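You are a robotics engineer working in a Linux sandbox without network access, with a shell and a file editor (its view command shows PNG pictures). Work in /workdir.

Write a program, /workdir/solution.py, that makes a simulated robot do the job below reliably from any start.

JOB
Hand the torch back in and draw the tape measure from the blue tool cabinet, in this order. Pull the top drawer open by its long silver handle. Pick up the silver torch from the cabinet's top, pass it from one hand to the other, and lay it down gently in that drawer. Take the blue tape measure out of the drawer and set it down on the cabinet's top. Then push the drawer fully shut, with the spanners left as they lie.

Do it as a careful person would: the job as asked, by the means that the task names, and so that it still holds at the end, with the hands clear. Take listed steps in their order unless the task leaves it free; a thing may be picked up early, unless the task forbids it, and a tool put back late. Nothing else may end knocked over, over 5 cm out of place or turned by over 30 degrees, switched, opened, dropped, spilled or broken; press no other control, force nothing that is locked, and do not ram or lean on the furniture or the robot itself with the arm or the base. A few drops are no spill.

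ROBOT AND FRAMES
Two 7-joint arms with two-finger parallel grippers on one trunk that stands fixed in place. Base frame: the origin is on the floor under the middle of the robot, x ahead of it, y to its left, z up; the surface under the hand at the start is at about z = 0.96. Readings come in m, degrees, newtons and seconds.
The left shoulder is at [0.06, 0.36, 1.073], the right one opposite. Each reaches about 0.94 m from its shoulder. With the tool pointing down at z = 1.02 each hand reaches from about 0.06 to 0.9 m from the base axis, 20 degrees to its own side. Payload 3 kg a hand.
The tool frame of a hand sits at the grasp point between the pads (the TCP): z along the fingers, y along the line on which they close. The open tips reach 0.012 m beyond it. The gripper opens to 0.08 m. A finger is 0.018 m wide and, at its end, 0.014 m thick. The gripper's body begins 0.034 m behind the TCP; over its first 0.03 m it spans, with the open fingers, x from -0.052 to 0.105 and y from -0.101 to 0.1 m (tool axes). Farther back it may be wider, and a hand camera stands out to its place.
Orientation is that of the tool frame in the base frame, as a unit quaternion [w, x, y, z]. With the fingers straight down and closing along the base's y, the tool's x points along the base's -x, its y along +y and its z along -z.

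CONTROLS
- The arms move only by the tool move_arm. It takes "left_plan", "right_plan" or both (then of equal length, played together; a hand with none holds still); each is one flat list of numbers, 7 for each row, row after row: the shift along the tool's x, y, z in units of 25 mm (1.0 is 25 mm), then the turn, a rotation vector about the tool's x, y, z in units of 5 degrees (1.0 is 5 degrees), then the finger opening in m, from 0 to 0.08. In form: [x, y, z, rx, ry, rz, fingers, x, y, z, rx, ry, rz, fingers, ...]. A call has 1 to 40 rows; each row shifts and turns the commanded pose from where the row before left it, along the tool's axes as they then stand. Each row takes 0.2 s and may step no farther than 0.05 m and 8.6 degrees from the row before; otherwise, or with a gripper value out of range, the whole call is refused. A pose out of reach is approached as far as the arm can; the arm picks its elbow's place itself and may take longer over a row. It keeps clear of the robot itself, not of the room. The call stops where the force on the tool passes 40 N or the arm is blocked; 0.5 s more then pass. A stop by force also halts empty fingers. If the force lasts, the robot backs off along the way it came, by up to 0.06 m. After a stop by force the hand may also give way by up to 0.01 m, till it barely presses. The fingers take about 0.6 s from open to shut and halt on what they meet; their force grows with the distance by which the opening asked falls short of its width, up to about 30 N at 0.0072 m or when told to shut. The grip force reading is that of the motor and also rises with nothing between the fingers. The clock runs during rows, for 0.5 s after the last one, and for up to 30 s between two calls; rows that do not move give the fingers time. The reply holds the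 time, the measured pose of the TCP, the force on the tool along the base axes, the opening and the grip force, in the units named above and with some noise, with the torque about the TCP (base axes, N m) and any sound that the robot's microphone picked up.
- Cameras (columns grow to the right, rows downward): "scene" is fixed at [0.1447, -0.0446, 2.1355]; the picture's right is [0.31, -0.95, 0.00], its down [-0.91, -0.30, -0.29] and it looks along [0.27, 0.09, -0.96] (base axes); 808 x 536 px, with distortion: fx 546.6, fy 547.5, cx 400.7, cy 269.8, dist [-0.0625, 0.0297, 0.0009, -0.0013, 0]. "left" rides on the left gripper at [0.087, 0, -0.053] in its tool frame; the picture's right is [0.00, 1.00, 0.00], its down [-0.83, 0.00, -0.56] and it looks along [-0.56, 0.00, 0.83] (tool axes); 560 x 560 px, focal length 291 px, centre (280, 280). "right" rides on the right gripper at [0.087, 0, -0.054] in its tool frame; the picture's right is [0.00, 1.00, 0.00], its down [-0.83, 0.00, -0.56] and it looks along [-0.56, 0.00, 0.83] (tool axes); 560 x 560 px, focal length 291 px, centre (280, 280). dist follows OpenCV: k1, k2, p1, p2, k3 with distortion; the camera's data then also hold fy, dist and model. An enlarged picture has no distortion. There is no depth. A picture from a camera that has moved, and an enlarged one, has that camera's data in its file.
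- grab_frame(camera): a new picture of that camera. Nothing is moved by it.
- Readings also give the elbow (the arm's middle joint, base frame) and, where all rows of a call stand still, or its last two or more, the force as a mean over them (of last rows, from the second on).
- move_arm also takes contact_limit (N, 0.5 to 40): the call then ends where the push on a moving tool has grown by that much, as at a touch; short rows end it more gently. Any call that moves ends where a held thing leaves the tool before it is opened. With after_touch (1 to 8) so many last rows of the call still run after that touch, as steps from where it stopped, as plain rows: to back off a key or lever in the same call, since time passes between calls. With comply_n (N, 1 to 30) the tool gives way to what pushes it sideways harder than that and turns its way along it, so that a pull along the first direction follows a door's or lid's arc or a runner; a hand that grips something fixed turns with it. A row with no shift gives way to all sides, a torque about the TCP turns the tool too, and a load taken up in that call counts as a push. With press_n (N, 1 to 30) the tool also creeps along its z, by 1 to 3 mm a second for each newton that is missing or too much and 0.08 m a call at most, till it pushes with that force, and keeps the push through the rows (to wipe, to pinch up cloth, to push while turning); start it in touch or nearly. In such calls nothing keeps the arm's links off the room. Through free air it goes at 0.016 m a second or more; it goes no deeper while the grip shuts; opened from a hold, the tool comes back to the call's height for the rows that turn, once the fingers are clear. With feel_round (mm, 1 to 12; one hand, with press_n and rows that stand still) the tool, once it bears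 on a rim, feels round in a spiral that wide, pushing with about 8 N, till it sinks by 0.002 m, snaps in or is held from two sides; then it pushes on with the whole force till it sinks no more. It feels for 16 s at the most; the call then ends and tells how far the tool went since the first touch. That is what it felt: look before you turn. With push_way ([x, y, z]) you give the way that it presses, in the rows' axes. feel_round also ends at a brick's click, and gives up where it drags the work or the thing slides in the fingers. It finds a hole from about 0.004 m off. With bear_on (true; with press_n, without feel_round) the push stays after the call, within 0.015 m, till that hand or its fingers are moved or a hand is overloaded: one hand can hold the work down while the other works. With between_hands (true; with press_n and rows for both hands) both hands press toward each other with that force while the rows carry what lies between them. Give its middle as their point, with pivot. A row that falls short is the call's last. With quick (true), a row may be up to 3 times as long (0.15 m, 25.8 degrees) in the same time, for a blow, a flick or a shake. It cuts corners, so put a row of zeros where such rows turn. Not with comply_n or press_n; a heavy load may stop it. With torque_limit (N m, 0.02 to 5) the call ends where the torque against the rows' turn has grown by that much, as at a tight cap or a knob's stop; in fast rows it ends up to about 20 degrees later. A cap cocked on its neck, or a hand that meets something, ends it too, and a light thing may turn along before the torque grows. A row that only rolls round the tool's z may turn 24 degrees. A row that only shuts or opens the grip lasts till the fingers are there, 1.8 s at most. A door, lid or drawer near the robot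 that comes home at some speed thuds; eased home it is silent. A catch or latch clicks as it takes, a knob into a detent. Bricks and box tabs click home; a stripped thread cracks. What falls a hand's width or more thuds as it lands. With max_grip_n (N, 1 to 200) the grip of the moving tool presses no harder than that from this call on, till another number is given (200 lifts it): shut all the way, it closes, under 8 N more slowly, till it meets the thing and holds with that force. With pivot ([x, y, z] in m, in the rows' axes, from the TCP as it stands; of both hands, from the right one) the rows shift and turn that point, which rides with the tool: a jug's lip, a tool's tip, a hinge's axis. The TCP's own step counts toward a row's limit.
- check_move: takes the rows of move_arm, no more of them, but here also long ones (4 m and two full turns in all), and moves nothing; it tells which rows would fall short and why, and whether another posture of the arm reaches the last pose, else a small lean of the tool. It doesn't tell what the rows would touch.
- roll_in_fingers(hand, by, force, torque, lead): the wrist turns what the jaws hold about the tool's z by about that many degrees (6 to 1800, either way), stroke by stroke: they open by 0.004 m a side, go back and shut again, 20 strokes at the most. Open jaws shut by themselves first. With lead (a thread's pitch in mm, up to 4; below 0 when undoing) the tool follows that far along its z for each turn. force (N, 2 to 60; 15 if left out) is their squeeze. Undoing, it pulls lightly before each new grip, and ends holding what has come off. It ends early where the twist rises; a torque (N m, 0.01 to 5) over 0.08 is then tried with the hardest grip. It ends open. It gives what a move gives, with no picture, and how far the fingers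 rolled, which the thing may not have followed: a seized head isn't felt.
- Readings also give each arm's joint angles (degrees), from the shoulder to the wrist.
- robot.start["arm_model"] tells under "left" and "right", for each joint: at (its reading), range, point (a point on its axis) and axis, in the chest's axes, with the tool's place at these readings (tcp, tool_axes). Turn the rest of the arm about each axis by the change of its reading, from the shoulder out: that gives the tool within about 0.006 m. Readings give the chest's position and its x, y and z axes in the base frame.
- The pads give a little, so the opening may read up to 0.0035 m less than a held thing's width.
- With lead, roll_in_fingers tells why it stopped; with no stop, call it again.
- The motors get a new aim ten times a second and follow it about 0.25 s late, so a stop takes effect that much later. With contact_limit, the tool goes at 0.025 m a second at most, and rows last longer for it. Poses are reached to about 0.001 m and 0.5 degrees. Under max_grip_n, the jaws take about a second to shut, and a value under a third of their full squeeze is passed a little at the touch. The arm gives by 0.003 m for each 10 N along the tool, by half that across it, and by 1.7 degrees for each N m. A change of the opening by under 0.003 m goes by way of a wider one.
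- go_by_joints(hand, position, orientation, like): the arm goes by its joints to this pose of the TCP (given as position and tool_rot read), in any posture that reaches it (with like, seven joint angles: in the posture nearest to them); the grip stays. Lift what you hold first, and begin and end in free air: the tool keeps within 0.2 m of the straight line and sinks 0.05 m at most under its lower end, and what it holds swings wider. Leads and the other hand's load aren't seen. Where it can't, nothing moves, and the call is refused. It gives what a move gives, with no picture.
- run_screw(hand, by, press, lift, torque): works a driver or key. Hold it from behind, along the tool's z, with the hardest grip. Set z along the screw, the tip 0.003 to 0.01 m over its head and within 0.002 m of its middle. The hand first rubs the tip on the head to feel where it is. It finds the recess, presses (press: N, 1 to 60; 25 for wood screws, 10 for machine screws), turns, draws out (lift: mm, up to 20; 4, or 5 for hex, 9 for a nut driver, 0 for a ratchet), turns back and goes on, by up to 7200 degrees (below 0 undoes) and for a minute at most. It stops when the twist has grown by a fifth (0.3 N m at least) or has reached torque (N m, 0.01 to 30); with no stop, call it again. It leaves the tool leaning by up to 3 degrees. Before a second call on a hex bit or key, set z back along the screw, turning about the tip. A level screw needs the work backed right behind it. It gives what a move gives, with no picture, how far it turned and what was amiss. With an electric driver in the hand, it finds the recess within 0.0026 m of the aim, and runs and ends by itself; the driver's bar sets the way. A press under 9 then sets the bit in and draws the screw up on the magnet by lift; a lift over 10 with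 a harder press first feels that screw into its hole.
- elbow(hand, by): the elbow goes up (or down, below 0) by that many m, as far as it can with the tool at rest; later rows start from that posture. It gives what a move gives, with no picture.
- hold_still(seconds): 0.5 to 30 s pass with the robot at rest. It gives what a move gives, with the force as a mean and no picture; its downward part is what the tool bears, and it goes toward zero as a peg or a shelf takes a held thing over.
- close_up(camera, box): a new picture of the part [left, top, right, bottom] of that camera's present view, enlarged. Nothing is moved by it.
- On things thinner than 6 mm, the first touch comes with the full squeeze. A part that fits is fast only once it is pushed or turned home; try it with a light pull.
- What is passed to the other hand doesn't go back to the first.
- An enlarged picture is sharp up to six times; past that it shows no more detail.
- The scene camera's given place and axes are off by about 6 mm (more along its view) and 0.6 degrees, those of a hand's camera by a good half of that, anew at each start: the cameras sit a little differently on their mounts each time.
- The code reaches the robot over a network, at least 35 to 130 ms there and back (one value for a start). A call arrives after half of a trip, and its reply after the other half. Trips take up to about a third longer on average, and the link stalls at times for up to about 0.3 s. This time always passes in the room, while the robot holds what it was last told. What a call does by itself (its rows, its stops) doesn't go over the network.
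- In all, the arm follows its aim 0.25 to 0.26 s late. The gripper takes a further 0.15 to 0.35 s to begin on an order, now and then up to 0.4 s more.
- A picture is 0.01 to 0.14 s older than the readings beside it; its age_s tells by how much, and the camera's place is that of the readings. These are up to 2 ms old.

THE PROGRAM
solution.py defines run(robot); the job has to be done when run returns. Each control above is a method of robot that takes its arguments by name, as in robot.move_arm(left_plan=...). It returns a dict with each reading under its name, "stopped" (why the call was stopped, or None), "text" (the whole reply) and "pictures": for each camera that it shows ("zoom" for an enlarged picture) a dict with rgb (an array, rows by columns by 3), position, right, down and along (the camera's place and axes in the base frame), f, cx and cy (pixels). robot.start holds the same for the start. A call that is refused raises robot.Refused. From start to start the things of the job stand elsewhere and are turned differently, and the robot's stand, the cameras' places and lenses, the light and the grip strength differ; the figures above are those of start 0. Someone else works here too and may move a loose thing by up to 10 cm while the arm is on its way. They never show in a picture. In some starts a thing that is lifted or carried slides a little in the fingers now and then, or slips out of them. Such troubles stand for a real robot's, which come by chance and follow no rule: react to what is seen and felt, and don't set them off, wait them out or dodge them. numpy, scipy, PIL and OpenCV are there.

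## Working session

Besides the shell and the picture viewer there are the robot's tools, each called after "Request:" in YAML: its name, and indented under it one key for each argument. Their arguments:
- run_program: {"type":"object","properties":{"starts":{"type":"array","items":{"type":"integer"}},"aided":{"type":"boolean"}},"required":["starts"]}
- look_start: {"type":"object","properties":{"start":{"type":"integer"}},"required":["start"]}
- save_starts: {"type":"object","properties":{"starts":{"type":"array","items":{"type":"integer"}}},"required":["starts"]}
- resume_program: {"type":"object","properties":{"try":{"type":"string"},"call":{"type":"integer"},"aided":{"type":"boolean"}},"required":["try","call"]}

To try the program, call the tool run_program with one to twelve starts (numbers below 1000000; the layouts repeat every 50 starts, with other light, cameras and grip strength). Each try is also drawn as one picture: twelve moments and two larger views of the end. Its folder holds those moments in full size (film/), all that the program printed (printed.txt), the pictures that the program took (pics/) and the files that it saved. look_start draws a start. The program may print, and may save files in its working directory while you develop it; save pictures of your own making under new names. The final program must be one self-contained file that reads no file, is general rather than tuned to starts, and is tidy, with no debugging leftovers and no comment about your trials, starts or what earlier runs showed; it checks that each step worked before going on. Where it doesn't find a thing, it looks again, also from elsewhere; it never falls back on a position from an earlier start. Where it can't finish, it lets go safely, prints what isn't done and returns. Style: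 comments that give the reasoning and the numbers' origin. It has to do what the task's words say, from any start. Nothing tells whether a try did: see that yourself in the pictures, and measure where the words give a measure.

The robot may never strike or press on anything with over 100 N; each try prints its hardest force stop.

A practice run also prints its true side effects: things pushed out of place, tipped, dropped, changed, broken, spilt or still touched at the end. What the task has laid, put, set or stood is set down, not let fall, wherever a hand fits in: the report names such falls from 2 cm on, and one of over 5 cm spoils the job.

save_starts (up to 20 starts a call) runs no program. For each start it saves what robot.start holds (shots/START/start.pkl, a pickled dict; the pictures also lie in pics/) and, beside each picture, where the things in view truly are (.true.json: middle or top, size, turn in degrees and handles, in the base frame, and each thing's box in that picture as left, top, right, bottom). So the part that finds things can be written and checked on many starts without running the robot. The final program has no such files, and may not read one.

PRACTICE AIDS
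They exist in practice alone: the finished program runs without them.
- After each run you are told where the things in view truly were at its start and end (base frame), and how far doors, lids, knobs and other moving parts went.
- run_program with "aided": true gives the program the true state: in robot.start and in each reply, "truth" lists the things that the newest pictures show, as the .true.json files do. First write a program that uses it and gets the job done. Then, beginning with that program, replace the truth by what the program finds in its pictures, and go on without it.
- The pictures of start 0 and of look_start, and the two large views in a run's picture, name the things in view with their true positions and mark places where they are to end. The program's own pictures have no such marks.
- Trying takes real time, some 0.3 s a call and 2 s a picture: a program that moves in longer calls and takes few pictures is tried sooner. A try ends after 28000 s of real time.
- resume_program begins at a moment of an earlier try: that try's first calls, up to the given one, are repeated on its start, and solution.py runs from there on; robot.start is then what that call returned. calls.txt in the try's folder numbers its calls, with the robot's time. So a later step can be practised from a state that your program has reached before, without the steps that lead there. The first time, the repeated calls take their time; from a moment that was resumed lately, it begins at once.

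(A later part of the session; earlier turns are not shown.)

```bash
cd /workdir; wc -l dev/src/*.py; cat dev/src/p5_job.py
```

```text
  131 dev/src/p1_geometry.py
  353 dev/src/p2_vision.py
  587 dev/src/p3_model.py
  156 dev/src/p4_arms.py
  643 dev/src/p5_job.py
 1870 total
# ---------------------------------------------------------------- the job

FIND = {"torch": find_torch, "tape": find_tape}
SCORE = {"torch": torch_score, "tape": tape_score}
# Fits of a lower quality than this are taken for chance likenesses.  Each figure lies
# between what the thing itself scores and what the mat, the rim or a spanner does.
SURE = {"torch": 0.5, "tape": 0.28, "oil can": 0.4, "jug": 0.2, "cabinet": 0.3}
# To confirm a thing at the very place where it was seen.  From close by the fingers hide much of the tape measure.
STILL_THERE = {"torch": 0.5, "tape": 0.15}
# How far a thing can slide down between the pads and still be held: its half height and half a pad.
LONGEST_SLIDE = {"torch": 0.024, "tape": 0.048}
# The foot of the post that carries the scene camera, in base axes.
ROBOT_POST = (-0.16, 0, 0)
# From a pinch on the handle: back off it, and up over all that stands on the cabinet.
OFF_HANDLE = np.array([-0.03 * INWARD, -0.03 * INWARD + 0.345 * UP])
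# Joint angles for a level hand, with the wrist turned over, and for one that points down.
# Left to itself the arm may bend the wrist the other way, where it soon meets its stop.
LEVEL_POSTURE = [40, -30, 15, 150, -110, 50, 40]
UPRIGHT_POSTURE = [-30, -30, 0, 110, 0, 95, -10]


class Job:
    def __init__(self, robot):
        self.arms = Arms(robot)
        self.world = None
        # The hands that may work at the drawer.  The right one has the first turn at the handle,
        # where the elbow swings back and outward, because on the left the wall is near.
        self.hands = ("right", "left")
        self.on_handle = None       # the hand that holds the handle
        self.passed_to = None       # the hand that has taken the torch over

    # ------------------------------------------------------------ getting about

    def route(self, hand, way):
        """A clear path to where the way begins, and the way as it goes on from there; None if out of reach."""
        arms = self.arms
        world = self.world.with_hand(arms.pose(OTHER[hand]), arms.load[OTHER[hand]])
        for path in free_routes(world, hand, arms.at[hand], way[0], *arms.outfit(hand)):
            onward = np.array(way) + (path[-1] - way[0])
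            if arms.can_follow(hand, [*path[1:], *onward[1:]]):
                return path, onward
        return None

    def go(self, hand, way):
        """Move to the beginning of the way and return the way; None if that or the way can't be done."""
        arms, route = self.arms, self.route(hand, way)
        if route is None:
            return None
        path, way = route
        stances = dense(path, 0.035, 8)
        for first in range(1, len(stances), 12):
            if not arms.move(hand, stances[first:first + 12]):
                return None
            arms.raise_elbow(hand, self.world.wrist(hand, pose_of(arms.at[hand]))[2][2])
        # With the sixth joint bent past straight, the wrist hangs lower than the model has it.
        as_modelled = arms.reply[hand + "_joint angles"][5] > -10
        return way if len(way) == 1 or as_modelled and arms.can_follow(hand, way[1:]) else None

    def aside(self, hand, outward, reach):
        """A stance high up, this many degrees outward of the way to the cabinet and this far from the shoulder."""
        shoulders = self.world.shoulders
        ahead = heading(shoulders["left"] - shoulders["right"]) - 90
        bearing = wrapped(heading(-(shoulders["left"] + shoulders["right"])) - ahead)
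        angle = ahead + np.clip(bearing + MIRROR[hand] * outward, -90, 90)
        spot = placed(flat_pose([*shoulders[hand][:2], angle], 1.3), [(reach, 0, 0)])[0]
        return np.r_[spot, 0, 0, angle - 20 * MIRROR[hand]]

    def parking(self, hand):
        """Stances on the hand's own side, out of the other's way and view."""
        return [self.aside(hand, outward, reach) for outward, reach in ((35, 0.38), (20, 0.42), (50, 0.42))]

    def get_to(self, hand, stance):
        """Go to this high stance, and there unwind the arm if need be.  False if the hand can't get there."""
        arms = self.arms
        if np.linalg.norm((stance - arms.at[hand])[:3]) > 0.01 and self.go(hand, [stance]) is None:
            return False
        if arms.wound_up(hand) and not arms.load[hand]:
            arms.swing(hand, arms.at[hand], UPRIGHT_POSTURE)
        return True

    def park(self, hand):
        # On its way out a wound-up arm would push its elbow towards the wall.
        if self.arms.wound_up(hand):
            self.get_to(hand, self.aside(hand, 0, 0.42))
        if not any(self.get_to(hand, stance) for stance in self.parking(hand)):
            raise Stuck(f"the {hand} hand could not be moved aside")

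    def leave(self, hand):
        """Bring the hand up out from among things."""
        arms = self.arms
        if arms.load[hand]:
            arms.move(hand, [arms.at[hand] + 0.005 * UP], step=0.003)
        way = way_out(self.world, hand, arms.at[hand], *arms.outfit(hand))
        if way is None or not arms.move(hand, way[1:], step=0.01):
            raise Stuck(f"the {hand} hand found no clear way out")

    # ------------------------------------------------------------ looking

    def view(self, hand, **enlarged):
        view = self.arms.view(hand, **enlarged)
        view.screens = self.world.screens()
        return view

    def view_from(self, hand, eyes, target):
        """A list with a picture of the target from the first of these places that the hand can get to."""
        for eye in eyes:
            stance = looking(eye, target, down=[1, 0, 1])
            if (self.world.gaps(hand, pose_of(stance), WIDE).min() > 0.02
                    and self.world.strain(hand, pose_of(stance)) < 2 and self.go(hand, [stance]) is not None):
                return [self.view(hand)]
        return []

    def views_of_top(self, hands, sideways=0.15):
        """One picture from the left by the first hand, and one from the right by the second."""
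        views = []
        for hand, v in zip(hands, (sideways, -sideways)):
            eyes = [(u, v + shunt, z) for u, z in ((0, 1.38), (-0.1, 1.36), (-0.2, 1.33)) for shunt in (0, -v, v)]
            views += self.view_from(hand, eyes, (0.2, 0.6 * v, MAT_Z))
        return views

    def views_of_drawer(self, hand, sideways):
        """Two pictures of the open part, from above."""
        front, views = -self.world.opening, []
        for v in (sideways, -sideways):
            eyes = [(front + u, v + shunt, 1.25) for u in (0.03, 0.1, -0.05) for shunt in (0, -0.5 * v)]
            views += self.view_from(hand, eyes, (front / 2 + 0.02, 0.7 * v, FLOOR_Z))
        return views

    def views_under_top(self, hand, *across):
        """Low pictures of the part of the drawer that the top covers, one at each v."""
        views = []
        for v in across:
            eyes = [(u, v, z) for u, z in ((-0.19, 1.02), (-0.22, 1.06), (-0.16, 1.08))]
            views += self.view_from(hand, eyes, (0.03, v, FLOOR_Z))
        return views

    def views_round(self, hand, point):
        """Two pictures of a point from close by, about a quarter turn apart."""
        views = []
        for side in (-1, 1):
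            eyes = [point + placed(turn(z=side * bearing), [(0.2, 0, rise)])[0]
                    for rise in (0.2, 0.3) for bearing in (135, 110, 160)]
            views += self.view_from(hand, eyes, point)
        return views

    def search_drawer(self, hand, name, views, sideways=0.12):
        """Fits of the thing in the drawer, each from more pictures than the last.  These are added to views.

        Seen from its edge the tape measure shows little blue, so the likeliest place gets a last look from two sides.
        """
        pose = shift(z=FLOOR_Z)
        for look in (lambda: self.views_of_drawer(hand, sideways), lambda: self.views_under_top(hand, -0.15, 0.15),
                     lambda: self.views_under_top(hand, 0), lambda: self.views_round(hand, pose[:3, 3])):
            more = look()
            if more:
                views += more
                pose, quality = FIND[name](views, self.world.drawer_area(0.015), FLOOR_Z)
                yield pose, quality

    def survey(self):
        """Find the cabinet, take its frame for the working one, and find what stands on it."""
        arms, pictures = self.arms, self.arms.robot.start["pictures"]
        spot = find_cabinet([View(pictures["scene"], np.eye(4))]
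                            + [View(pictures[hand], np.eye(4), arms.mount[hand]) for hand in HANDS])
        for yaw in (0, 40):
            if spot is None:
                # Look again from higher up, and then more to the sides.
                for hand in HANDS:
                    arms.move(hand, [np.r_[0.4, 0.25 * MIRROR[hand], 1.4, 0, -10, yaw * MIRROR[hand]]])
                spot = find_cabinet([arms.view(hand) for hand in HANDS])
        if spot is None:
            raise Stuck("the cabinet was not found")
        arms.reframe(spot)
        # Until the top has been seen, the hands keep above anything that could stand on it.
        self.world = World(arms.shoulders())
        for hand in HANDS:
            arms.move(hand, [arms.at[hand] + max(0, 1.27 - arms.at[hand][2]) * UP])
        for sideways in (0.15, 0.22):
            views = self.views_of_top(HANDS, sideways)
            spot, quality = refine_cabinet(views) if views else (None, 0)
            if quality > SURE["cabinet"]:
                break
        else:
            raise Stuck("the cabinet's rim could not be made out")
        arms.reframe(spot)
        self.world.shoulders = arms.shoulders()
        for view in views:
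            view.reframe(spot)
        self.note_top(views)

    def note_top(self, views):
        things = self.world.things
        for name, (pose, quality) in (("oil can", find_oil_can(views)), ("jug", find_jug(views)),
                                      ("torch", find_torch(views, TOP_AREA, MAT_Z))):
            if quality > SURE[name]:
                things[name] = pose

    def look_in_drawer(self, hand):
        """Find the spanners and the tape measure."""
        world, views = self.world, []
        for count, (pose, quality) in enumerate(self.search_drawer(hand, "tape", views)):
            # Under the top it is worth a low look even if a part of it has been seen.
            if (pose[0, 3] < 0 or count > 0) and self.note("tape", pose, quality):
                break
        world.spanners = find_spanners(views, world.drawer_area(0.01)) if views else []

    # ------------------------------------------------------------ the drawer

    def room_for_drawer(self, working):
        """How far the drawer can come out before it gets near the foot of an arm, with these arms at work.

        The foot reaches 0.093 from its axis at the front panel's lower edge.  At the handle's height it
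        reaches 0.057, but on one side, which a parked arm keeps outward, 0.087.  A few mm are kept clear.
        """
        for opening in np.arange(0.05, TRAVEL - 0.004, 0.001):
            for hand, (u, v, _) in self.world.shoulders.items():
                handle, panel = (HANDLE_U, HANDLE_HALF, 0.093 if hand in working else 0.062), (0, 0.32, 0.095)
                for front, half, radius in (handle, panel):
                    if np.hypot(max(0, front - opening - u), max(0, abs(v) - half)) < radius:
                        return opening - 0.001
        return opening

    def handle_pinches(self, hand, opening):
        """Stances for pinching the handle from above and below, the best for sliding it to this opening first."""
        world = self.world
        pinches = np.array([[HANDLE_U - world.opening, v, HANDLE_Z, 0, -90, -90 * MIRROR[hand]]
                            for v in np.arange(0.025 - HANDLE_HALF, HANDLE_HALF - 0.024, 0.02)])
        # The wrist, 0.207 behind the TCP, has to pass between the robot's post and the arm's own shoulder.
        # Within 0.23 of the shoulder the elbow comes to its stop.
        back = np.linspace(0, opening - world.opening, 12) + 0.207 + 0.03
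        wrists = pinches[:, None, :2] - back[:, None] * [1, 0]
        to_post, to_shoulder = (np.linalg.norm(wrists - point[:2], axis=-1).min(1)
                                for point in (placed(self.arms.from_base, [ROBOT_POST])[0], world.shoulders[hand]))
        cost = np.abs(to_shoulder - 0.31) + 3 * np.maximum(0, 0.12 - to_post)
        return [pinches[k] for k in np.argsort(cost) if to_shoulder[k] > 0.23][:8]

    def grip_handle(self, opening):
        arms, world = self.arms, self.world
        for hand in self.hands:
            for each in HANDS:
                self.park(each)
            arms.opening[hand] = 0.06
            for pinch in self.handle_pinches(hand, opening):
                way, end = pinch + OFF_HANDLE, pinch + (world.opening - opening) * INWARD
                if not (arms.swing(hand, way[1], LEVEL_POSTURE)
                        and arms.can_follow(hand, [way[0], pinch, end, *end + OFF_HANDLE])):
                    continue
                if arms.move(hand, [way[0] + 0.15 * UP]) and arms.move(hand, way[:1], step=0.015):
                    # Only the handle's front lip has its full thickness.  Pads that miss it try further out and in.
                    for depth in (0, -0.006, 0.006):
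                        if (arms.move(hand, [pinch + depth * INWARD], touch=8)
                                and abs(arms.set_fingers(hand, 0) - HANDLE_THICK) < 0.004):
                            self.on_handle = hand
                            return
                        arms.set_fingers(hand, 0.06)
                arms.move(hand, way, step=0.015)
            arms.swing(hand, self.parking(hand)[0], UPRIGHT_POSTURE)
        raise Stuck("the drawer's handle could not be gripped")

    def slide_drawer(self, opening):
        """Move the drawer, by the hand on its handle, to this opening or till it meets something."""
        arms, world, hand = self.arms, self.world, self.on_handle
        start, was = arms.at[hand], world.opening
        shut = arms.pose(hand)[0, 3] + was
        # Slowly through the catch in the first and last 0.02 m, and where it comes near the robot.
        # The force limits lie well over the runners' 3 N and the catch's 10 N.
        if opening > was:
            legs = (max(was, 0.02), 0.004, None), (max(was, opening - 0.03), 0.008, None), (opening, 0.003, 10)
        else:
            legs = (min(was, 0.025), 0.008, None), (opening, 0.002, 20)
        for out, step, touch in legs:
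            goal = start + (was - out) * INWARD
            if touch:
                arms.move(hand, [goal], step, touch)
            elif not arms.move_folded(hand, goal, step):
                # An arm that has jammed needs some of its way back before it can come off the handle.
                arms.move(hand, [arms.at[hand] + np.clip(start[0] - arms.at[hand][0], -0.08, 0.08) * INWARD], 0.008)
< truncated lines 284-351 >
...                 if in_drawer[1] > plain:
                        break
            if self.note(name, *max(on_top, in_drawer, key=lambda fit: fit[1])):
                return
        raise Stuck(f"the {name} was not found")

    def note(self, name, pose, quality):
        if quality > SURE[name]:
            self.world.things[name] = pose
        return quality > SURE[name]

    def look_again(self, hand, name):
        """Bring a thing's place up to date from where the hand is; it is forgotten if it has gone.

        A picture in which most of its place is hidden changes nothing.
        """
        world = self.world
        pose = world.things[name]
        views = [self.view(hand, near=pose[:3, 3], size=0.12 if name == "torch" else 0.07)]
        if np.isfinite(views[0].read("light", placed(pose, CARRIED_BALLS[name][:, :3]))).mean() < 0.6:
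            return

        def nearby(rows):
            middle = pose[:3, 3]
            return shift(rows[..., 0], rows[..., 1]) @ shift(*middle) @ turn(z=rows[..., 2]) @ shift(*-middle) @ pose

        def cost(rows):
            # Seen end on, it fits about as well further along the line of sight.  It is then left where it was.
            off = np.hypot(rows[:, 0], rows[:, 1]) / 0.006
            return STILL_THERE[name] / 4 * off ** 2 - SCORE[name](views, nearby(rows))

        row, _ = search(cost, [0, 0, 0], [0.003, 0.003, 3], count=48)
        if SCORE[name](views, nearby(row[None]))[0] > STILL_THERE[name] and np.all(np.abs(row) < (0.006, 0.006, 8)):
            world.things[name] = nearby(row)
            return
        # Someone may have moved it by up to 0.1.
        del world.things[name]
        level = level_of(pose)
        whole = TOP_AREA if level == MAT_Z else world.drawer_area(0.015)
        area = np.clip(pose[:2, 3:] + [-0.12, 0.12], *np.reshape(whole, (2, 2)).T[..., None]).ravel()
        self.note(name, *FIND[name]([self.view(hand), *views], area, level))

    def reach_for(self, name, hands):
        """Take one of the hands to the beginning of its way to the best grasp.  Returns both, or None."""
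        world, arms = self.world, self.arms
        choice = [grasp for hand in hands for grasp in grasps(world, hand, name)]
        for grasp in sorted(choice, key=lambda grasp: grasp.cost):
            way = way_out(world, grasp.hand, grasp.stance, grasp.opening)
            if way is not None:
                self.park(OTHER[grasp.hand])
                arms.opening[grasp.hand] = grasp.opening
                way = self.go(grasp.hand, way[::-1])
                if way is not None:
                    return grasp, way
        return None

    def close_in(self, grasp, way):
        """Go down the way, watching the thing, and shut the fingers on it.  Backs out if that fails.

        The open jaws leave at least 0.008 to each side, so a shift up to that is followed; after a
        larger one the grasp is planned anew.  The width that they come to tells whether they hold it.
        """
        world, arms, hand, name = self.world, self.arms, grasp.hand, grasp.load.name
        planned, done, correction = world.things[name], [], np.zeros(6)
        for stance in way[1:]:
            if not done or np.linalg.norm(arms.at[hand][:3] - done[-1][:3]) > 0.015:
                self.look_again(hand, name)
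            if name not in world.things:
                break
            correction[:2] = (world.things[name] - planned)[:2, 3]
            turned = np.linalg.norm(turn_of(np.linalg.inv(planned) @ world.things[name]))
            if np.linalg.norm(correction) > 0.008 or turned > 8:
                break
            done.append(arms.at[hand])
            # A touch in the last few millimetres needn't spoil the grasp.
            if (not arms.move(hand, [stance + correction], step=0.005, touch=6)
                    and np.linalg.norm((arms.at[hand] - way[-1] - correction)[:3]) > 0.005):
                del world.things[name]
                break
        else:
            del world.things[name]
            # At first only a little past its width: jaws that miss an edge would drive the thing away.
            excess = arms.set_fingers(hand, grasp.load.width - 0.011) - grasp.load.width
            if excess > -0.008 and (excess < 0.008 or not grasp.firm):
                arms.load[hand] = grasp.load._replace(width=arms.set_fingers(hand, 0))
                return True
            arms.set_fingers(hand, grasp.opening)
        arms.move(hand, done[::-1], step=0.01)
        return False

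    def pick_up(self, name, hands):
        """Returns the hand that has lifted the thing."""
        arms = self.arms
        for _ in range(8):
            if name not in self.world.things:
                self.look_for(name, hands[0])
            # The search for grasps is a random one, so it is worth repeating even if it finds none.
            approach = self.reach_for(name, hands)
            if approach is None or not self.close_in(*approach):
                continue
            grasp = approach[0]
            hand, load = grasp.hand, arms.load[grasp.hand]
            # What could only be caught by its edge is first drawn into the open, for a better grip.
            path = None if grasp.firm or grasp.stance[2] > RAIL_Z else shunt(self.world, hand, arms.at[hand], load)
            if path is None:
                self.leave(hand)
                return hand
            arms.move(hand, path[1:], step=0.004, touch=8)
            self.release(hand, flat_pose(spot_under(load, arms.pose(hand)), FLOOR_Z) @ load.rest)
        raise OutOfReach(f"no hand could get hold of the {name} where it lies")

    def measure_torch(self, giver):
        """Update how the torch sits in the giver's fingers, from the other hand's side view of it.

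        True if it has slid so far that the meeting has to be planned anew.
        """
        load, tool = self.arms.load[giver], self.arms.pose(giver)
        views = [self.view(OTHER[giver])]

        def grips(rows):
            # Between flat pads it can shift two ways and turn about the line on which they close.
            return PAD @ shift(rows[..., 0], 0, rows[..., 1]) @ turn(y=rows[..., 2]) @ np.linalg.inv(PAD) @ load.grip

        def score(rows):
            # Of two fits that are nearly as good, the one with less sliding is the likelier.
            slid = np.linalg.norm(rows / (0.01, 0.005, 10), axis=1)
            return torch_score(views, tool @ grips(rows), 0.002) - 0.03 * slid

        grid = lattice(np.arange(-0.03, 0.031, 0.003), np.arange(-0.009, 0.013, 0.003), np.arange(-40, 41, 4))
        row, quality = best_fits(score, grid, [0.002, 0.002, 2], tries=3)[0]
        if quality > 0.3:
            self.arms.load[giver] = load._replace(grip=grips(row))
        return quality > 0.3 and bool(np.any(np.abs(row) > (0.01, 0.008, 10)))

    def release(self, hand, pose):
        """Let go of the load, which rests at this pose; come up, and see where it lies."""
        arms, load = self.arms, self.arms.load[hand]
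        arms.load[hand] = None
        arms.set_fingers(hand, release_opening(load))
        self.world.things[load.name] = pose
        self.leave(hand)
        arms.opening[hand] = WIDE
        self.look_again(hand, load.name)

    def set_down(self, hand, find_places):
        """Set the load down at the best place that can be reached, and bring the hand up again."""
        world, arms = self.world, self.arms
        for _ in range(5):
            load = arms.load[hand]
            for stance, pose in find_places(load):
                way = way_out(world, hand, stance + 0.006 * UP, load.width, load)
                way = None if way is None else self.go(hand, way[::-1])
                if way is not None:
                    break
            else:
                continue
            # Down till the surface is felt, with little more than the thing's own weight.  What has
            # sagged in the fingers touches early with one end, and a little more force levels it.
            if arms.move(hand, way[1:], step=0.005, touch=4):
                arms.move(hand, [way[-1] - 0.014 * UP], step=0.0015, touch=3)
            if arms.at[hand][2] > way[-1][2]:
                arms.move(hand, [arms.at[hand] + (way[-1][2] - 0.008 - arms.at[hand][2]) * UP], step=0.0015, touch=5)
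            # On a slanting way an early touch is also short of the place.  It may be with something
            # else if it is earlier than sliding can explain, or well short and not in the clear.
            off = arms.at[hand] - (way[-1] - 0.006 * UP)
            pose = shift(*off[:2]) @ pose
            astray = np.hypot(*off[:2]) > 0.012 and world.resting_gaps(load.name, pose[None]).min() < LEAST_GAP
            if off[2] > LONGEST_SLIDE[load.name] or astray:
                self.leave(hand)
                continue
            self.release(hand, pose)
            return
        raise Stuck(f"the {arms.load[hand].name} could not be set down")

    def set_on_top(self, hand):
        self.set_down(hand, lambda load: top_places(self.world, hand, load, self.arms.pose(hand)))

    # ------------------------------------------------------------ the torch and the tape measure

    def pass_torch(self, giver):
        world, arms, taker = self.world, self.arms, OTHER[giver]
        for _ in range(4):
            self.park(taker)
            arms.opening[taker] = WIDE
            part = free_part(arms.load[giver])
            for stance, roll, pitch in meetings(world, giver, arms.load[giver], part):
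                if self.go(giver, [stance]) is None:
                    continue
                taking = taking_over(arms.pose(giver) @ arms.load[giver].grip, part, roll, pitch)
                way = self.go(taker, stance_of(taking @ shift(z=np.array([-0.09, 0]))))
                if way is not None:
                    break
            else:
                continue
            if self.measure_torch(giver):
                continue
            torch = arms.pose(giver) @ arms.load[giver].grip
            taking = taking_over(torch, part, roll, pitch)
            if (arms.move(taker, [stance_of(taking, way[1][5])], step=0.005, touch=5)
                    and abs(arms.set_fingers(taker, 0) - part[1]) < 0.006):
                arms.load[giver], arms.load[taker] = None, torch_held_by(part, pitch)
                arms.set_fingers(giver, WIDE)
                self.passed_to = taker
                arms.move(giver, [stance_of(pose_of(arms.at[giver]) @ shift(z=-0.09), arms.at[giver][5])], step=0.015)
                self.park(giver)
                return
            arms.set_fingers(taker, WIDE)
            arms.move(taker, way[:1], step=0.015)
        raise Stuck("the torch could not be passed to the other hand")

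    def after_drop(self, why):
        print(f"Looking again: {why}.")
        for hand in HANDS:
            # Jaws that have snapped shut are opened only once they are clear of everything.
            self.arms.opening[hand] = WIDE if self.arms.width(hand) > 0.015 else 0.02
            if self.arms.at[hand][2] < 1.1:
                self.leave(hand)

    def lies_at(self, name, level, hand):
        """Whether the thing lies at this level.  The hand looks for it if its place isn't known."""
        if name not in self.world.things:
            self.look_for(name, hand)
        return level_of(self.world.things[name]) == level

    def hand_in_torch(self):
        world = self.world
        self.look_in_drawer("right")
        # What has been passed can't be passed back, so it is only picked up if it can be got in.
        if not any(torch_places(world, hand, torch_held_by(part)) for hand in HANDS for part in (HEAD, BARREL)):
            raise Stuck(f"the drawer has room to come out only {world.opening:.2f} m, too little to lay the torch in")
        for _ in range(10):
            try:
                # Once it has been passed, only the hand that took it touches it again.
                hand = self.pick_up("torch", (self.passed_to,) if self.passed_to else HANDS)
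                if not self.passed_to:
                    self.pass_torch(hand)
                self.set_down(self.passed_to, lambda load: torch_places(world, self.passed_to, load))
            except Dropped as why:
                self.after_drop(why)
                continue
            except OutOfReach as why:
                if not (self.passed_to and self.lies_at("torch", FLOOR_Z, self.passed_to)):
                    raise
                print(f"The torch is in the drawer, but fell there instead of being laid down: {why}.")
            if self.lies_at("torch", FLOOR_Z, self.passed_to):
                return
        raise Stuck("the torch could not be laid in the drawer")

    def draw_tape(self):
        world = self.world
        if "tape" not in world.things or not any(grasp.firm for hand in HANDS for grasp in grasps(world, hand, "tape")):
            self.open_further()
        for _ in range(10):
            try:
                self.set_on_top(self.pick_up("tape", self.hands))
            except Dropped as why:
                self.after_drop(why)
                continue
            except OutOfReach as why:
                if self.lies_at("tape", MAT_Z, self.hands[0]):
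                    print(f"The tape measure is on the top, but fell there instead of being set down: {why}.")
                elif not self.open_further():
                    raise
            if self.lies_at("tape", MAT_Z, self.hands[0]):
                return
        raise Stuck("the tape measure could not be set down on the top")

    def let_go(self):
        """After a step has failed: put down what is held, and take the hands clear."""
        arms = self.arms
        self.release_handle()
        for hand in HANDS:
            if arms.at[hand][2] < RIM_Z + 0.05:
                self.leave(hand)
        for hand in HANDS:
            if arms.load[hand]:
                self.park(OTHER[hand])
                self.set_on_top(hand)
        for hand in HANDS:
            self.park(hand)


def run(robot):
    job = Job(robot)
    steps = [("find the cabinet", job.survey), ("open the drawer", job.open_drawer),
             ("pass the torch on and lay it in the drawer", job.hand_in_torch),
             ("set the tape measure on the top", job.draw_tape), ("shut the drawer", job.shut_drawer)]
    for count, (_, step) in enumerate(steps):
        try:
            step()
        except (Stuck, robot.Refused) as why:
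            print(f"Stopped: {why}.  Not done: {'; '.join(name for name, _ in steps[count:])}.")
            try:
                # Till the cabinet has been found the hands stay high and empty.
                if count:
                    job.let_go()
            except (Stuck, robot.Refused) as trouble:
                print(f"The hands could not be taken clear: {trouble}.")
            return
```

```bash
cd /workdir; sed -n 283,353p dev/src/p5_job.py
```

```text
    def release_handle(self):
        arms, hand = self.arms, self.on_handle
        if hand:
            arms.set_fingers(hand, 0.06)
            self.on_handle, way = None, arms.at[hand] + OFF_HANDLE
            if not all(arms.move_folded(hand, goal, step)
                       for goal, step in ((way[0], 0.01), (way[0] + 0.1 * UP, 0.015), (way[1], 0.035))):
                self.leave(hand)
            arms.opening[hand] = WIDE
            self.swing_back(hand)

    def swing_back(self, hand):
        """From high over the handle to the parking place, with the hand pointing down again."""
        arms = self.arms
        # Between the post and the other arm there may be no room for that; the hand then comes forward first.
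        for u in np.linspace(arms.at[hand][0], HANDLE_U + OFF_HANDLE[1, 0], 3):
            arms.move(hand, [np.r_[u, arms.at[hand][1], HANDLE_Z + OFF_HANDLE[1, 2], arms.at[hand][3:]]])
            if any(arms.swing(hand, stance, UPRIGHT_POSTURE) for stance in self.parking(hand)):
                return
        self.park(hand)

    def move_drawer(self, opening, tolerance, beyond=0.0):
        for _ in range(3):
            self.grip_handle(opening - beyond)
            self.slide_drawer(opening - beyond)
            self.release_handle()
            if abs(self.world.opening - opening) < tolerance:
                return
        raise Stuck(f"the drawer stopped {self.world.opening:.3f} m out")

    def open_drawer(self):
        self.move_drawer(self.room_for_drawer(HANDS), 0.02)

    def open_further(self):
        """Win a little more room by leaving the rest of the job to one arm.  False if none is to be had."""
        hand = max(self.hands, key=lambda hand: self.room_for_drawer([hand]))
        if len(self.hands) == 1 or self.room_for_drawer([hand]) < self.world.opening + 0.004:
            return False
        self.hands = (hand,)
        self.move_drawer(self.room_for_drawer([hand]), 0.02)
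        return True

    def shut_drawer(self):
        # The opening is known to some 0.003.  Aiming twice that past shut brings the drawer up against
        # its stop, with some 20 N as the arm gives 0.003 for each 10 N; there the hand falls short.
        self.move_drawer(0, 0.005, beyond=0.006)

    # ------------------------------------------------------------ picking up and setting down

    def look_for(self, name, hand):
        """Search the top and the drawer for a thing that isn't where it was thought to be."""
        self.world.things.pop(name, None)
        self.park(OTHER[hand])
        self.arms.opening[hand] = WIDE
        # A fit under this is doubtful, and only taken once everywhere else has been looked at.
        plain = SURE[name] + 0.2
        for sideways in (0.15, 0.24):
            views = self.views_of_top((hand, hand), sideways)
            on_top = in_drawer = FIND[name](views, TOP_AREA, MAT_Z) if views else (None, 0)
            if on_top[1] < plain:
                for in_drawer in self.search_drawer(hand, name, [], sideways):
                    if in_drawer[1] > plain:
                        break
            if self.note(name, *max(on_top, in_drawer, key=lambda fit: fit[1])):
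                return
        raise Stuck(f"the {name} was not found")

    def note(self, name, pose, quality):
        if quality > SURE[name]:
            self.world.things[name] = pose
```

```bash
cd /workdir; sed -n 1,330p dev/src/p3_model.py
```

```text
# ---------------------------------------------------------------- the model of hands and room

# A stance is a hand's pose as six numbers: u, v, z, the lean of the fingers from straight
# down (a level rotation vector) and the yaw.  Paths are straight lines in these numbers,
# so that a yaw of over half a turn can be taken the way round that the wrist allows.
DOWN = turn(y=180)
INWARD, UP = np.eye(6)[[0, 2]]
WIDE = 0.08
# A hand camera's given place, and its right, down and along, in the tool's frame.
CAMERA_AT = np.array([0.087, 0, -0.053])
CAMERA_AXES = np.array([[0, 1, 0], [-0.828, 0, -0.561], [-0.561, 0, 0.828]]).T
# The arms are mirror images of each other.
MIRROR = {"left": 1, "right": -1}


def pose_of(stance):
    u, v, z, lean_u, lean_v, yaw = np.moveaxis(np.asarray(stance, float), -1, 0)
    return shift(u, v, z) @ turn(lean_u, lean_v) @ turn(z=yaw) @ DOWN


def stance_of(pose, near_yaw=0.0):
    fingers = pose[..., :3, 2]
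    lean = unit(np.cross([0, 0, -1], fingers)) * np.degrees(np.arccos(np.clip(-fingers[..., 2:], -1, 1)))
    yaw = heading((turn(-lean[..., 0], -lean[..., 1]) @ pose @ DOWN)[..., :3, 0])
    return np.concatenate([pose[..., :3, 3], lean[..., :2], (near_yaw + wrapped(yaw - near_yaw))[..., None]], -1)


def dense(path, step, twist):
    """The path with stances put in, so that no two are more than step and twist apart."""
    stances = [np.asarray(path[0], float)]
    for a, b in zip(path, path[1:]):
        change = np.asarray(b) - a
        turned = np.linalg.norm(change[3:5]) + abs(change[5])
        parts = int(np.ceil(max(np.linalg.norm(change[:3]) / step, turned / twist, 1e-3)))
        stances += [a + change * k / parts for k in range(1, parts + 1)]
    return np.array(stances)


def hand_balls(hand, opening):
    """Balls (x, y, z, radius) that fill the gripper and the last link, in the tool's frame.

    The sizes are the gripper's given ones, filled in from its outline in the cameras.
    """
    finger = [(x, y, 0.008, 0.004) for x in (-0.005, 0.005) for y in (0.004, 0.010)]
    finger += [(x, 0.0075, z, 0.0075) for x in (-0.002, 0.002) for z in (0.003, -0.005)]
    finger += [(0, 0.011, -0.015, 0.011), (0, 0.014, -0.027, 0.012)]
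    balls = [(x, side * (opening / 2 + y), z, r) for x, y, z, r in finger for side in (-1, 1)]
    balls += [(x, y, -0.046, 0.012) for x in (-0.008, 0.008) for y in np.linspace(-0.09, 0.09, 11)]
    balls += [(0, y, z, 0.022) for y in np.linspace(-0.081, 0.081, 7) for z in (-0.066, -0.088)]
    # The box on one side of the body, and the camera with its stalk on the other.
    balls += [(-0.039, y, z, 0.014) for y in (-0.006, 0.006) for z in (-0.054, -0.073)]
    balls += [(0.093, 0, -0.067, 0.021)] + [(x, 0, -0.108 + 0.436 * x, 0.007) for x in np.arange(0.025, 0.08, 0.009)]
    # The flange, the last link, and the knob on its side.
    balls += [(0, 0, -0.095, 0.033)] + [(0, 0, z, 0.047) for z in np.arange(-0.135, -0.26, -0.03)]
    balls += [(-r, MIRROR[hand] * r, -0.131, 0.025) for r in (0.028, 0.046)]
    return np.array(balls)


# An upright prism in its own frame, with the corners of its outline rounded by radius.
Prism = namedtuple("Prism", "pose half radius", defaults=[0.0])


def block(u, v, z):
    low, high = np.array([u, v, z]).T
    return Prism(shift(*(low + high) / 2), (high - low) / 2)


def post(radius, low, high):
    return Prism(shift(z=(low + high) / 2), np.array([radius, radius, (high - low) / 2]), radius)


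def moved(pose, prisms):
    return [prism._replace(pose=pose @ prism.pose) for prism in prisms]


def gap_to(prism, centres, radii):
    """The least distance of each set of balls from the prism; below 0 where they overlap."""
    pose = prism.pose.astype(np.float32)
    x, y, z = np.abs(pose[:3, :3].T @ (centres.reshape(-1, 3) - pose[:3, 3]).T)
    half_x, half_y, half_z = map(float, prism.half)
    x, y, z = x - (half_x - prism.radius), y - (half_y - prism.radius), z - half_z

    def corner(a, b):
        return np.sqrt(np.maximum(a, 0) ** 2 + np.maximum(b, 0) ** 2) + np.minimum(np.maximum(a, b), 0)

    return (corner(corner(x, y) - prism.radius, z).reshape(centres.shape[:-1]) - radii).min(-1)


# What stands in a hand's way, in each thing's own frame, rounded up from its measured size.
SOLIDS = {
    "torch": moved(turn(y=90), [post(0.015, -0.0835, 0.03), post(0.022, 0.03, 0.0835)]),
    "tape": [Prism(turn(x=90), TAPE_HALF[[0, 2, 1]], 0.012)],
    "spanner": [Prism(np.eye(4), SPANNER_HALF, 0.012)],
    # Its body, its handle and lever, and its spout.
    "oil can": [post(0.04, 0, 0.115), block((-0.068, 0), (-0.012, 0.012), (0, 0.14)),
                block((-0.005, 0.125), (-0.012, 0.012), (0.12, 0.19))],
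    # Wide enough for the handle on any side.
    "jug": [post(0.09, 0, 0.148)],
    # Fingers, body, camera and wrist, in the tool's frame.
    "hand": [block((-0.012, 0.012), (-0.066, 0.066), (-0.034, 0.012)),
             block((-0.025, 0.025), (-0.103, 0.103), (-0.11, -0.034)),
             block((-0.053, 0.114), (-0.021, 0.021), (-0.11, -0.04)), post(0.075, -0.27, -0.11)],
}
# The same for what a hand carries, as balls.
CARRIED_BALLS = {
    "torch": np.array([(s, 0, 0, np.interp(s, TORCH_STATIONS, TORCH_RADII)) for s in np.linspace(-0.073, 0.07, 12)]),
    "tape": lattice([-0.024, 0, 0.024], [-0.006, 0.006], [-0.0215, 0, 0.0215], [0.012]),
}

# A thing in a hand: its name, its pose in the tool's frame, the width it is held by, and
# its pose at rest on the origin, the way up that it was found.
Load = namedtuple("Load", "name grip width rest")


def level_of(pose):
    """What a thing at this pose lies on."""
    return MAT_Z if pose[2, 3] > RAIL_Z else FLOOR_Z


def spot_under(load, tool):
    """The spot (u, v, heading) for load.rest that lies under the load as a hand at this pose holds it."""
    held = tool @ load.grip
    return np.r_[held[:2, 3], heading((held @ np.linalg.inv(load.rest))[:3, 0])]


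class World:
    """Where everything is, and how near a hand at some stance comes to it."""

    def __init__(self, shoulders):
        self.shoulders = shoulders
        self.opening = 0.0
        self.things = {}        # name -> pose, of those that lie somewhere
        self.spanners = []

    def with_hand(self, pose, load):
        """A copy in which a hand at this pose and its load are among the things."""
        world = copy.copy(self)
        world.things = {**self.things, "hand": pose, **({load.name: pose @ load.grip} if load else {})}
        return world

    def slide_drawer(self, opening):
        step = shift(self.opening - opening)
        self.opening = opening
        self.spanners = [step @ pose for pose in self.spanners]
        self.things = {name: step @ pose if pose[2, 3] < RAIL_Z else pose for name, pose in self.things.items()}

    def drawer_area(self, margin):
        return (DRAWER_FRONT - self.opening + margin, DRAWER_BACK - self.opening - margin,
                margin - DRAWER_HALF, DRAWER_HALF - margin)

    def screens(self):
        """What hides things in the drawer: the top, and the front panel with the handle."""
        return [(-0.003, DEPTH, RAIL_Z), (-0.003, DEPTH, RIM_Z),
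                (HANDLE_U - self.opening, DRAWER_FRONT + 0.003 - self.opening, PANEL_Z)]

    def solids(self):
        """All prisms; the first is the cabinet's top and the second the drawer's floor.

        Below 0.835 the lower drawers with their handles count as one block.
        """
        width, inside, panel = (-HALF_WIDTH, HALF_WIDTH), (-DRAWER_HALF, DRAWER_HALF), DRAWER_HALF + 0.012
        rim = (MAT_Z - 0.01, RIM_Z)
        solids = [block((0, DEPTH), width, (RAIL_Z, MAT_Z)),
                  block((-self.opening, DRAWER_BACK - self.opening), inside, (0.835, FLOOR_Z)),
                  block((HANDLE_U, DEPTH), width, (0, 0.835)),
                  block((0, RIM_WIDTH), width, rim), block((DEPTH - RIM_WIDTH, DEPTH), width, rim)]
        drawer = [block((0, DRAWER_FRONT), (-panel, panel), (0.835, PANEL_Z)),
                  block((HANDLE_U, 0), (-HANDLE_HALF, HANDLE_HALF), (PANEL_Z - HANDLE_THICK, PANEL_Z)),
                  block((DRAWER_BACK, DRAWER_BACK + 0.02), inside, (0.835, WALL_Z))]
        for side in (-1, 1):
            solids += [block((0, DEPTH), sorted((side * (HALF_WIDTH - RIM_WIDTH), side * HALF_WIDTH)), (0, RIM_Z))]
            drawer += [block((0, DRAWER_BACK), sorted((side * DRAWER_HALF, side * panel)), (0.835, WALL_Z))]
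        solids += moved(shift(-self.opening), drawer)
        for name, pose in [*self.things.items(), *(("spanner", pose) for pose in self.spanners)]:
            solids += moved(pose, SOLIDS[name])
        return solids

    def wrist(self, hand, poses):
        """The wrist's centre, its direction from the tool's axis, and the elbow.

        The elbow is kept above the line from the shoulder to the wrist.  The lengths are
        those between the points of the robot's arm_model.
        """
        shoulder, axis = self.shoulders[hand], poses[..., :3, 2]
        centre = hub = poses[..., :3, 3] - 0.207 * axis
        for _ in range(3):
            span = np.linalg.norm(centre - shoulder, axis=-1, keepdims=True)
            line = (centre - shoulder) / span
            along = np.clip((span ** 2 + 0.327 ** 2 - 0.393 ** 2) / (2 * span), -0.327, 0.327)
            elbow = shoulder + along * line + np.sqrt(0.327 ** 2 - along ** 2) * unit([0, 0, 1] - line[..., 2:] * line)
            back = unit(elbow - centre)
            offset = unit(back - (back * axis).sum(-1, keepdims=True) * axis)
            centre = hub + 0.088 * offset
        return centre, offset, elbow

    def roll(self, hand, poses):
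        """The last joint's angle from the middle of its range, which ends at 164 each way."""
        offset = self.wrist(hand, poses)[1]
        angle = np.degrees(np.arctan2((offset * poses[..., :3, 1]).sum(-1), (offset * poses[..., :3, 0]).sum(-1)))
        return wrapped(angle + 45 * MIRROR[hand])

    def span(self, hand, poses):
        """How far the wrist is from the shoulder; 0.72 with the arm straight."""
        return np.linalg.norm(self.wrist(hand, poses)[0] - self.shoulders[hand], axis=-1)

    def strain(self, hand, poses):
        """A cost that grows from 0 to 1 and over as the arm nears the ends of its reach.

        It is 1 with the wrist 0.71 (stretched) or 0.22 (folded) from the shoulder, or at a roll of 160.
        """
        span = self.span(hand, poses)
        return (np.maximum(0, (span - 0.66) / 0.05) ** 4 + np.maximum(0, (0.3 - span) / 0.08) ** 2
                + np.maximum(0, (np.abs(self.roll(hand, poses)) - 125) / 35) ** 2)

    def arm_balls(self, hand, poses, opening):
        """Centres and radii of balls for the hand, the wrist and the end of the forearm."""
        balls = hand_balls(hand, opening)
        centre, offset, elbow = self.wrist(hand, poses)
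        back = unit(elbow - centre)
        # The forearm joins the wrist from one side.
        side = -MIRROR[hand] * np.cross(poses[..., :3, 2], offset)
        links = [centre - 0.044 * offset, centre, centre + 0.075 * side, centre + 0.07 * side + 0.08 * back,
                 centre + 0.03 * side + 0.18 * back]
        return (np.concatenate([placed(poses, balls[:, :3]), np.stack(links, -2)], -2),
                np.r_[balls[:, 3], [0.06] * len(links)])

    def ball_gaps(self, centres, radii):
        """The gap to each solid, as the last axis.  Solids far from all the balls count as 0.05 away."""
        centres, radii = centres.astype(np.float32), radii.astype(np.float32)
        flat = centres.reshape(-1, len(radii), 3)
        low, high = (flat.min(0) - radii[:, None]).min(0), (flat.max(0) + radii[:, None]).max(0)
        solids = self.solids()
        gaps = np.full(centres.shape[:-2] + (len(solids),), 0.05)
        for i, prism in enumerate(solids):
            extent = np.abs(prism.pose[:3, :3]) @ prism.half + 0.05
            if np.all(prism.pose[:3, 3] + extent > low) and np.all(prism.pose[:3, 3] - extent < high):
                gaps[..., i] = gap_to(prism, centres, radii)
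        return gaps

    def load_gaps(self, name, poses):
        balls = CARRIED_BALLS[name]
        return self.ball_gaps(placed(poses, balls[:, :3]), balls[:, 3])

    def resting_gaps(self, name, poses):
        """The same for a thing at rest; for what it rests on, how far inside the edges its middle is."""
        gaps, spots = self.load_gaps(name, poses), poses[:, :2, 3]
        index, area = (0, TOP_AREA) if level_of(poses[0]) == MAT_Z else (1, self.drawer_area(0))
        gaps[:, index] = np.minimum(spots - area[::2], area[1::2] - spots).min(1)
        return gaps

    def gaps(self, hand, poses, opening, load=None):
        """The arm's gap to each solid, and after these the load's."""
        gaps = self.ball_gaps(*self.arm_balls(hand, poses, opening))
        return np.concatenate([gaps, self.load_gaps(load.name, poses @ load.grip)], -1) if load else gaps


# The cameras place things to about 2 mm, and the arm gets to within 1 mm.
LEAST_GAP = 0.003


def crowding(gaps, margin=0.015):
    """A cost for being nearer than margin to solids; steep under LEAST_GAP."""
    return (np.maximum(0, 1 - gaps / margin) ** 2 + 3 * np.maximum(0, 1 - gaps / (LEAST_GAP + 0.001))).sum(-1)


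class Passage:
    """Judges paths of one hand, with its fingers this far apart and this load, from a stance on."""

    def __init__(self, world, hand, stance, opening, load):
        self.world, self.hand, self.outfit = world, hand, (opening, load)
        self.outset = world.gaps(hand, pose_of(stance), opening, load)
        # What is touched at the outset, as the ground under a load, only must not be come nearer to.
        self.leeway = np.maximum(0, LEAST_GAP + 0.001 - self.outset)

    def gaps(self, poses):
        return self.world.gaps(self.hand, poses, *self.outfit) + self.leeway

    def least_gap(self, path, step):
        return self.gaps(pose_of(dense(path, step, 450 * step))).min()

    def cost(self, paths, margin):
        """For a stack of paths: their crowding, the arm's strain and their length."""
        steps = np.diff(paths, axis=1)
        poses = pose_of(paths[:, :-1, None] + np.linspace(0.125, 1, 8)[:, None] * steps[:, :, None])
        trouble = crowding(self.gaps(poses), margin) + self.world.strain(self.hand, poses)
        return (trouble.max((1, 2)) + trouble.mean((1, 2)) + 1.5 * np.linalg.norm(steps[..., :3], axis=-1).sum(1)
                + np.linalg.norm(steps[..., 3:], axis=-1).sum(1) / 100)


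def way_out(world, hand, stance, opening, load=None):
    """A path from a stance among things up to free air, or None."""
    passage = Passage(world, hand, stance, opening, load)
    # High enough for a torch that has sagged by 25 degrees in the fingers to clear the rim.
    top = max(stance[2] + 0.07, RIM_Z + 0.09)

    def paths(rows):
        first = stance + rows[:, :6]
        second = first + rows[:, 6:]
        return np.stack([0 * first + stance, first, second, second + np.maximum(0, top - second[:, 2:3]) * UP], 1)

    def cost(rows):
        return passage.cost(paths(rows), 0.015)

    # Straight up, back along the fingers, and level towards the robot as from under the top.
    back = -pose_of(stance)[:3, 2]
    guesses = np.array([[*first, 0, 0, 0, *second, 0, 0, 0] for first, second in (
        ((0, 0, 0.02), (0, 0, 0.03)), (0.03 * back, 0.04 * back), ((-0.05, 0, 0.002), (-0.09, 0, 0.02)))])
    guesses = guesses[np.argsort(cost(guesses))]
    if passage.least_gap(paths(guesses)[0], 0.006) >= np.clip(passage.outset.min() - 0.0005, LEAST_GAP, 0.01):
        return paths(guesses)[0]
    for guess in guesses:
        row, _ = search(cost, guess, [0.015, 0.015, 0.008, 4, 4, 5, 0.025, 0.025, 0.015, 5, 5, 8], rounds=14, count=64)
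        if passage.least_gap(paths(row[None])[0], 0.006) >= LEAST_GAP:
            return paths(row[None])[0]
    return None


def free_routes(world, hand, start, goal, opening, load=None):
    """Clear paths through free air, the plainest and lowest first: what is carried low can't fall far."""
    passage = Passage(world, hand, start, opening, load)
    at_ends = passage.gaps(pose_of([start, goal])).min() - 0.001
    if at_ends < LEAST_GAP - 0.001:
        return

    def overhead(end, rise, corner):
        """Up, over and down; over means straight, or round either corner of the rectangle between the two."""
        level = 0 if rise is None else min(1.33, max(start[2], end[2]) + rise)
        a, b = (stance + max(0, level - stance[2]) * UP for stance in (start, end))
        return np.array([start, a, a + (b - a) * [*corner, 0.5, 0.5, 0.5, 0.5], b, end])
```

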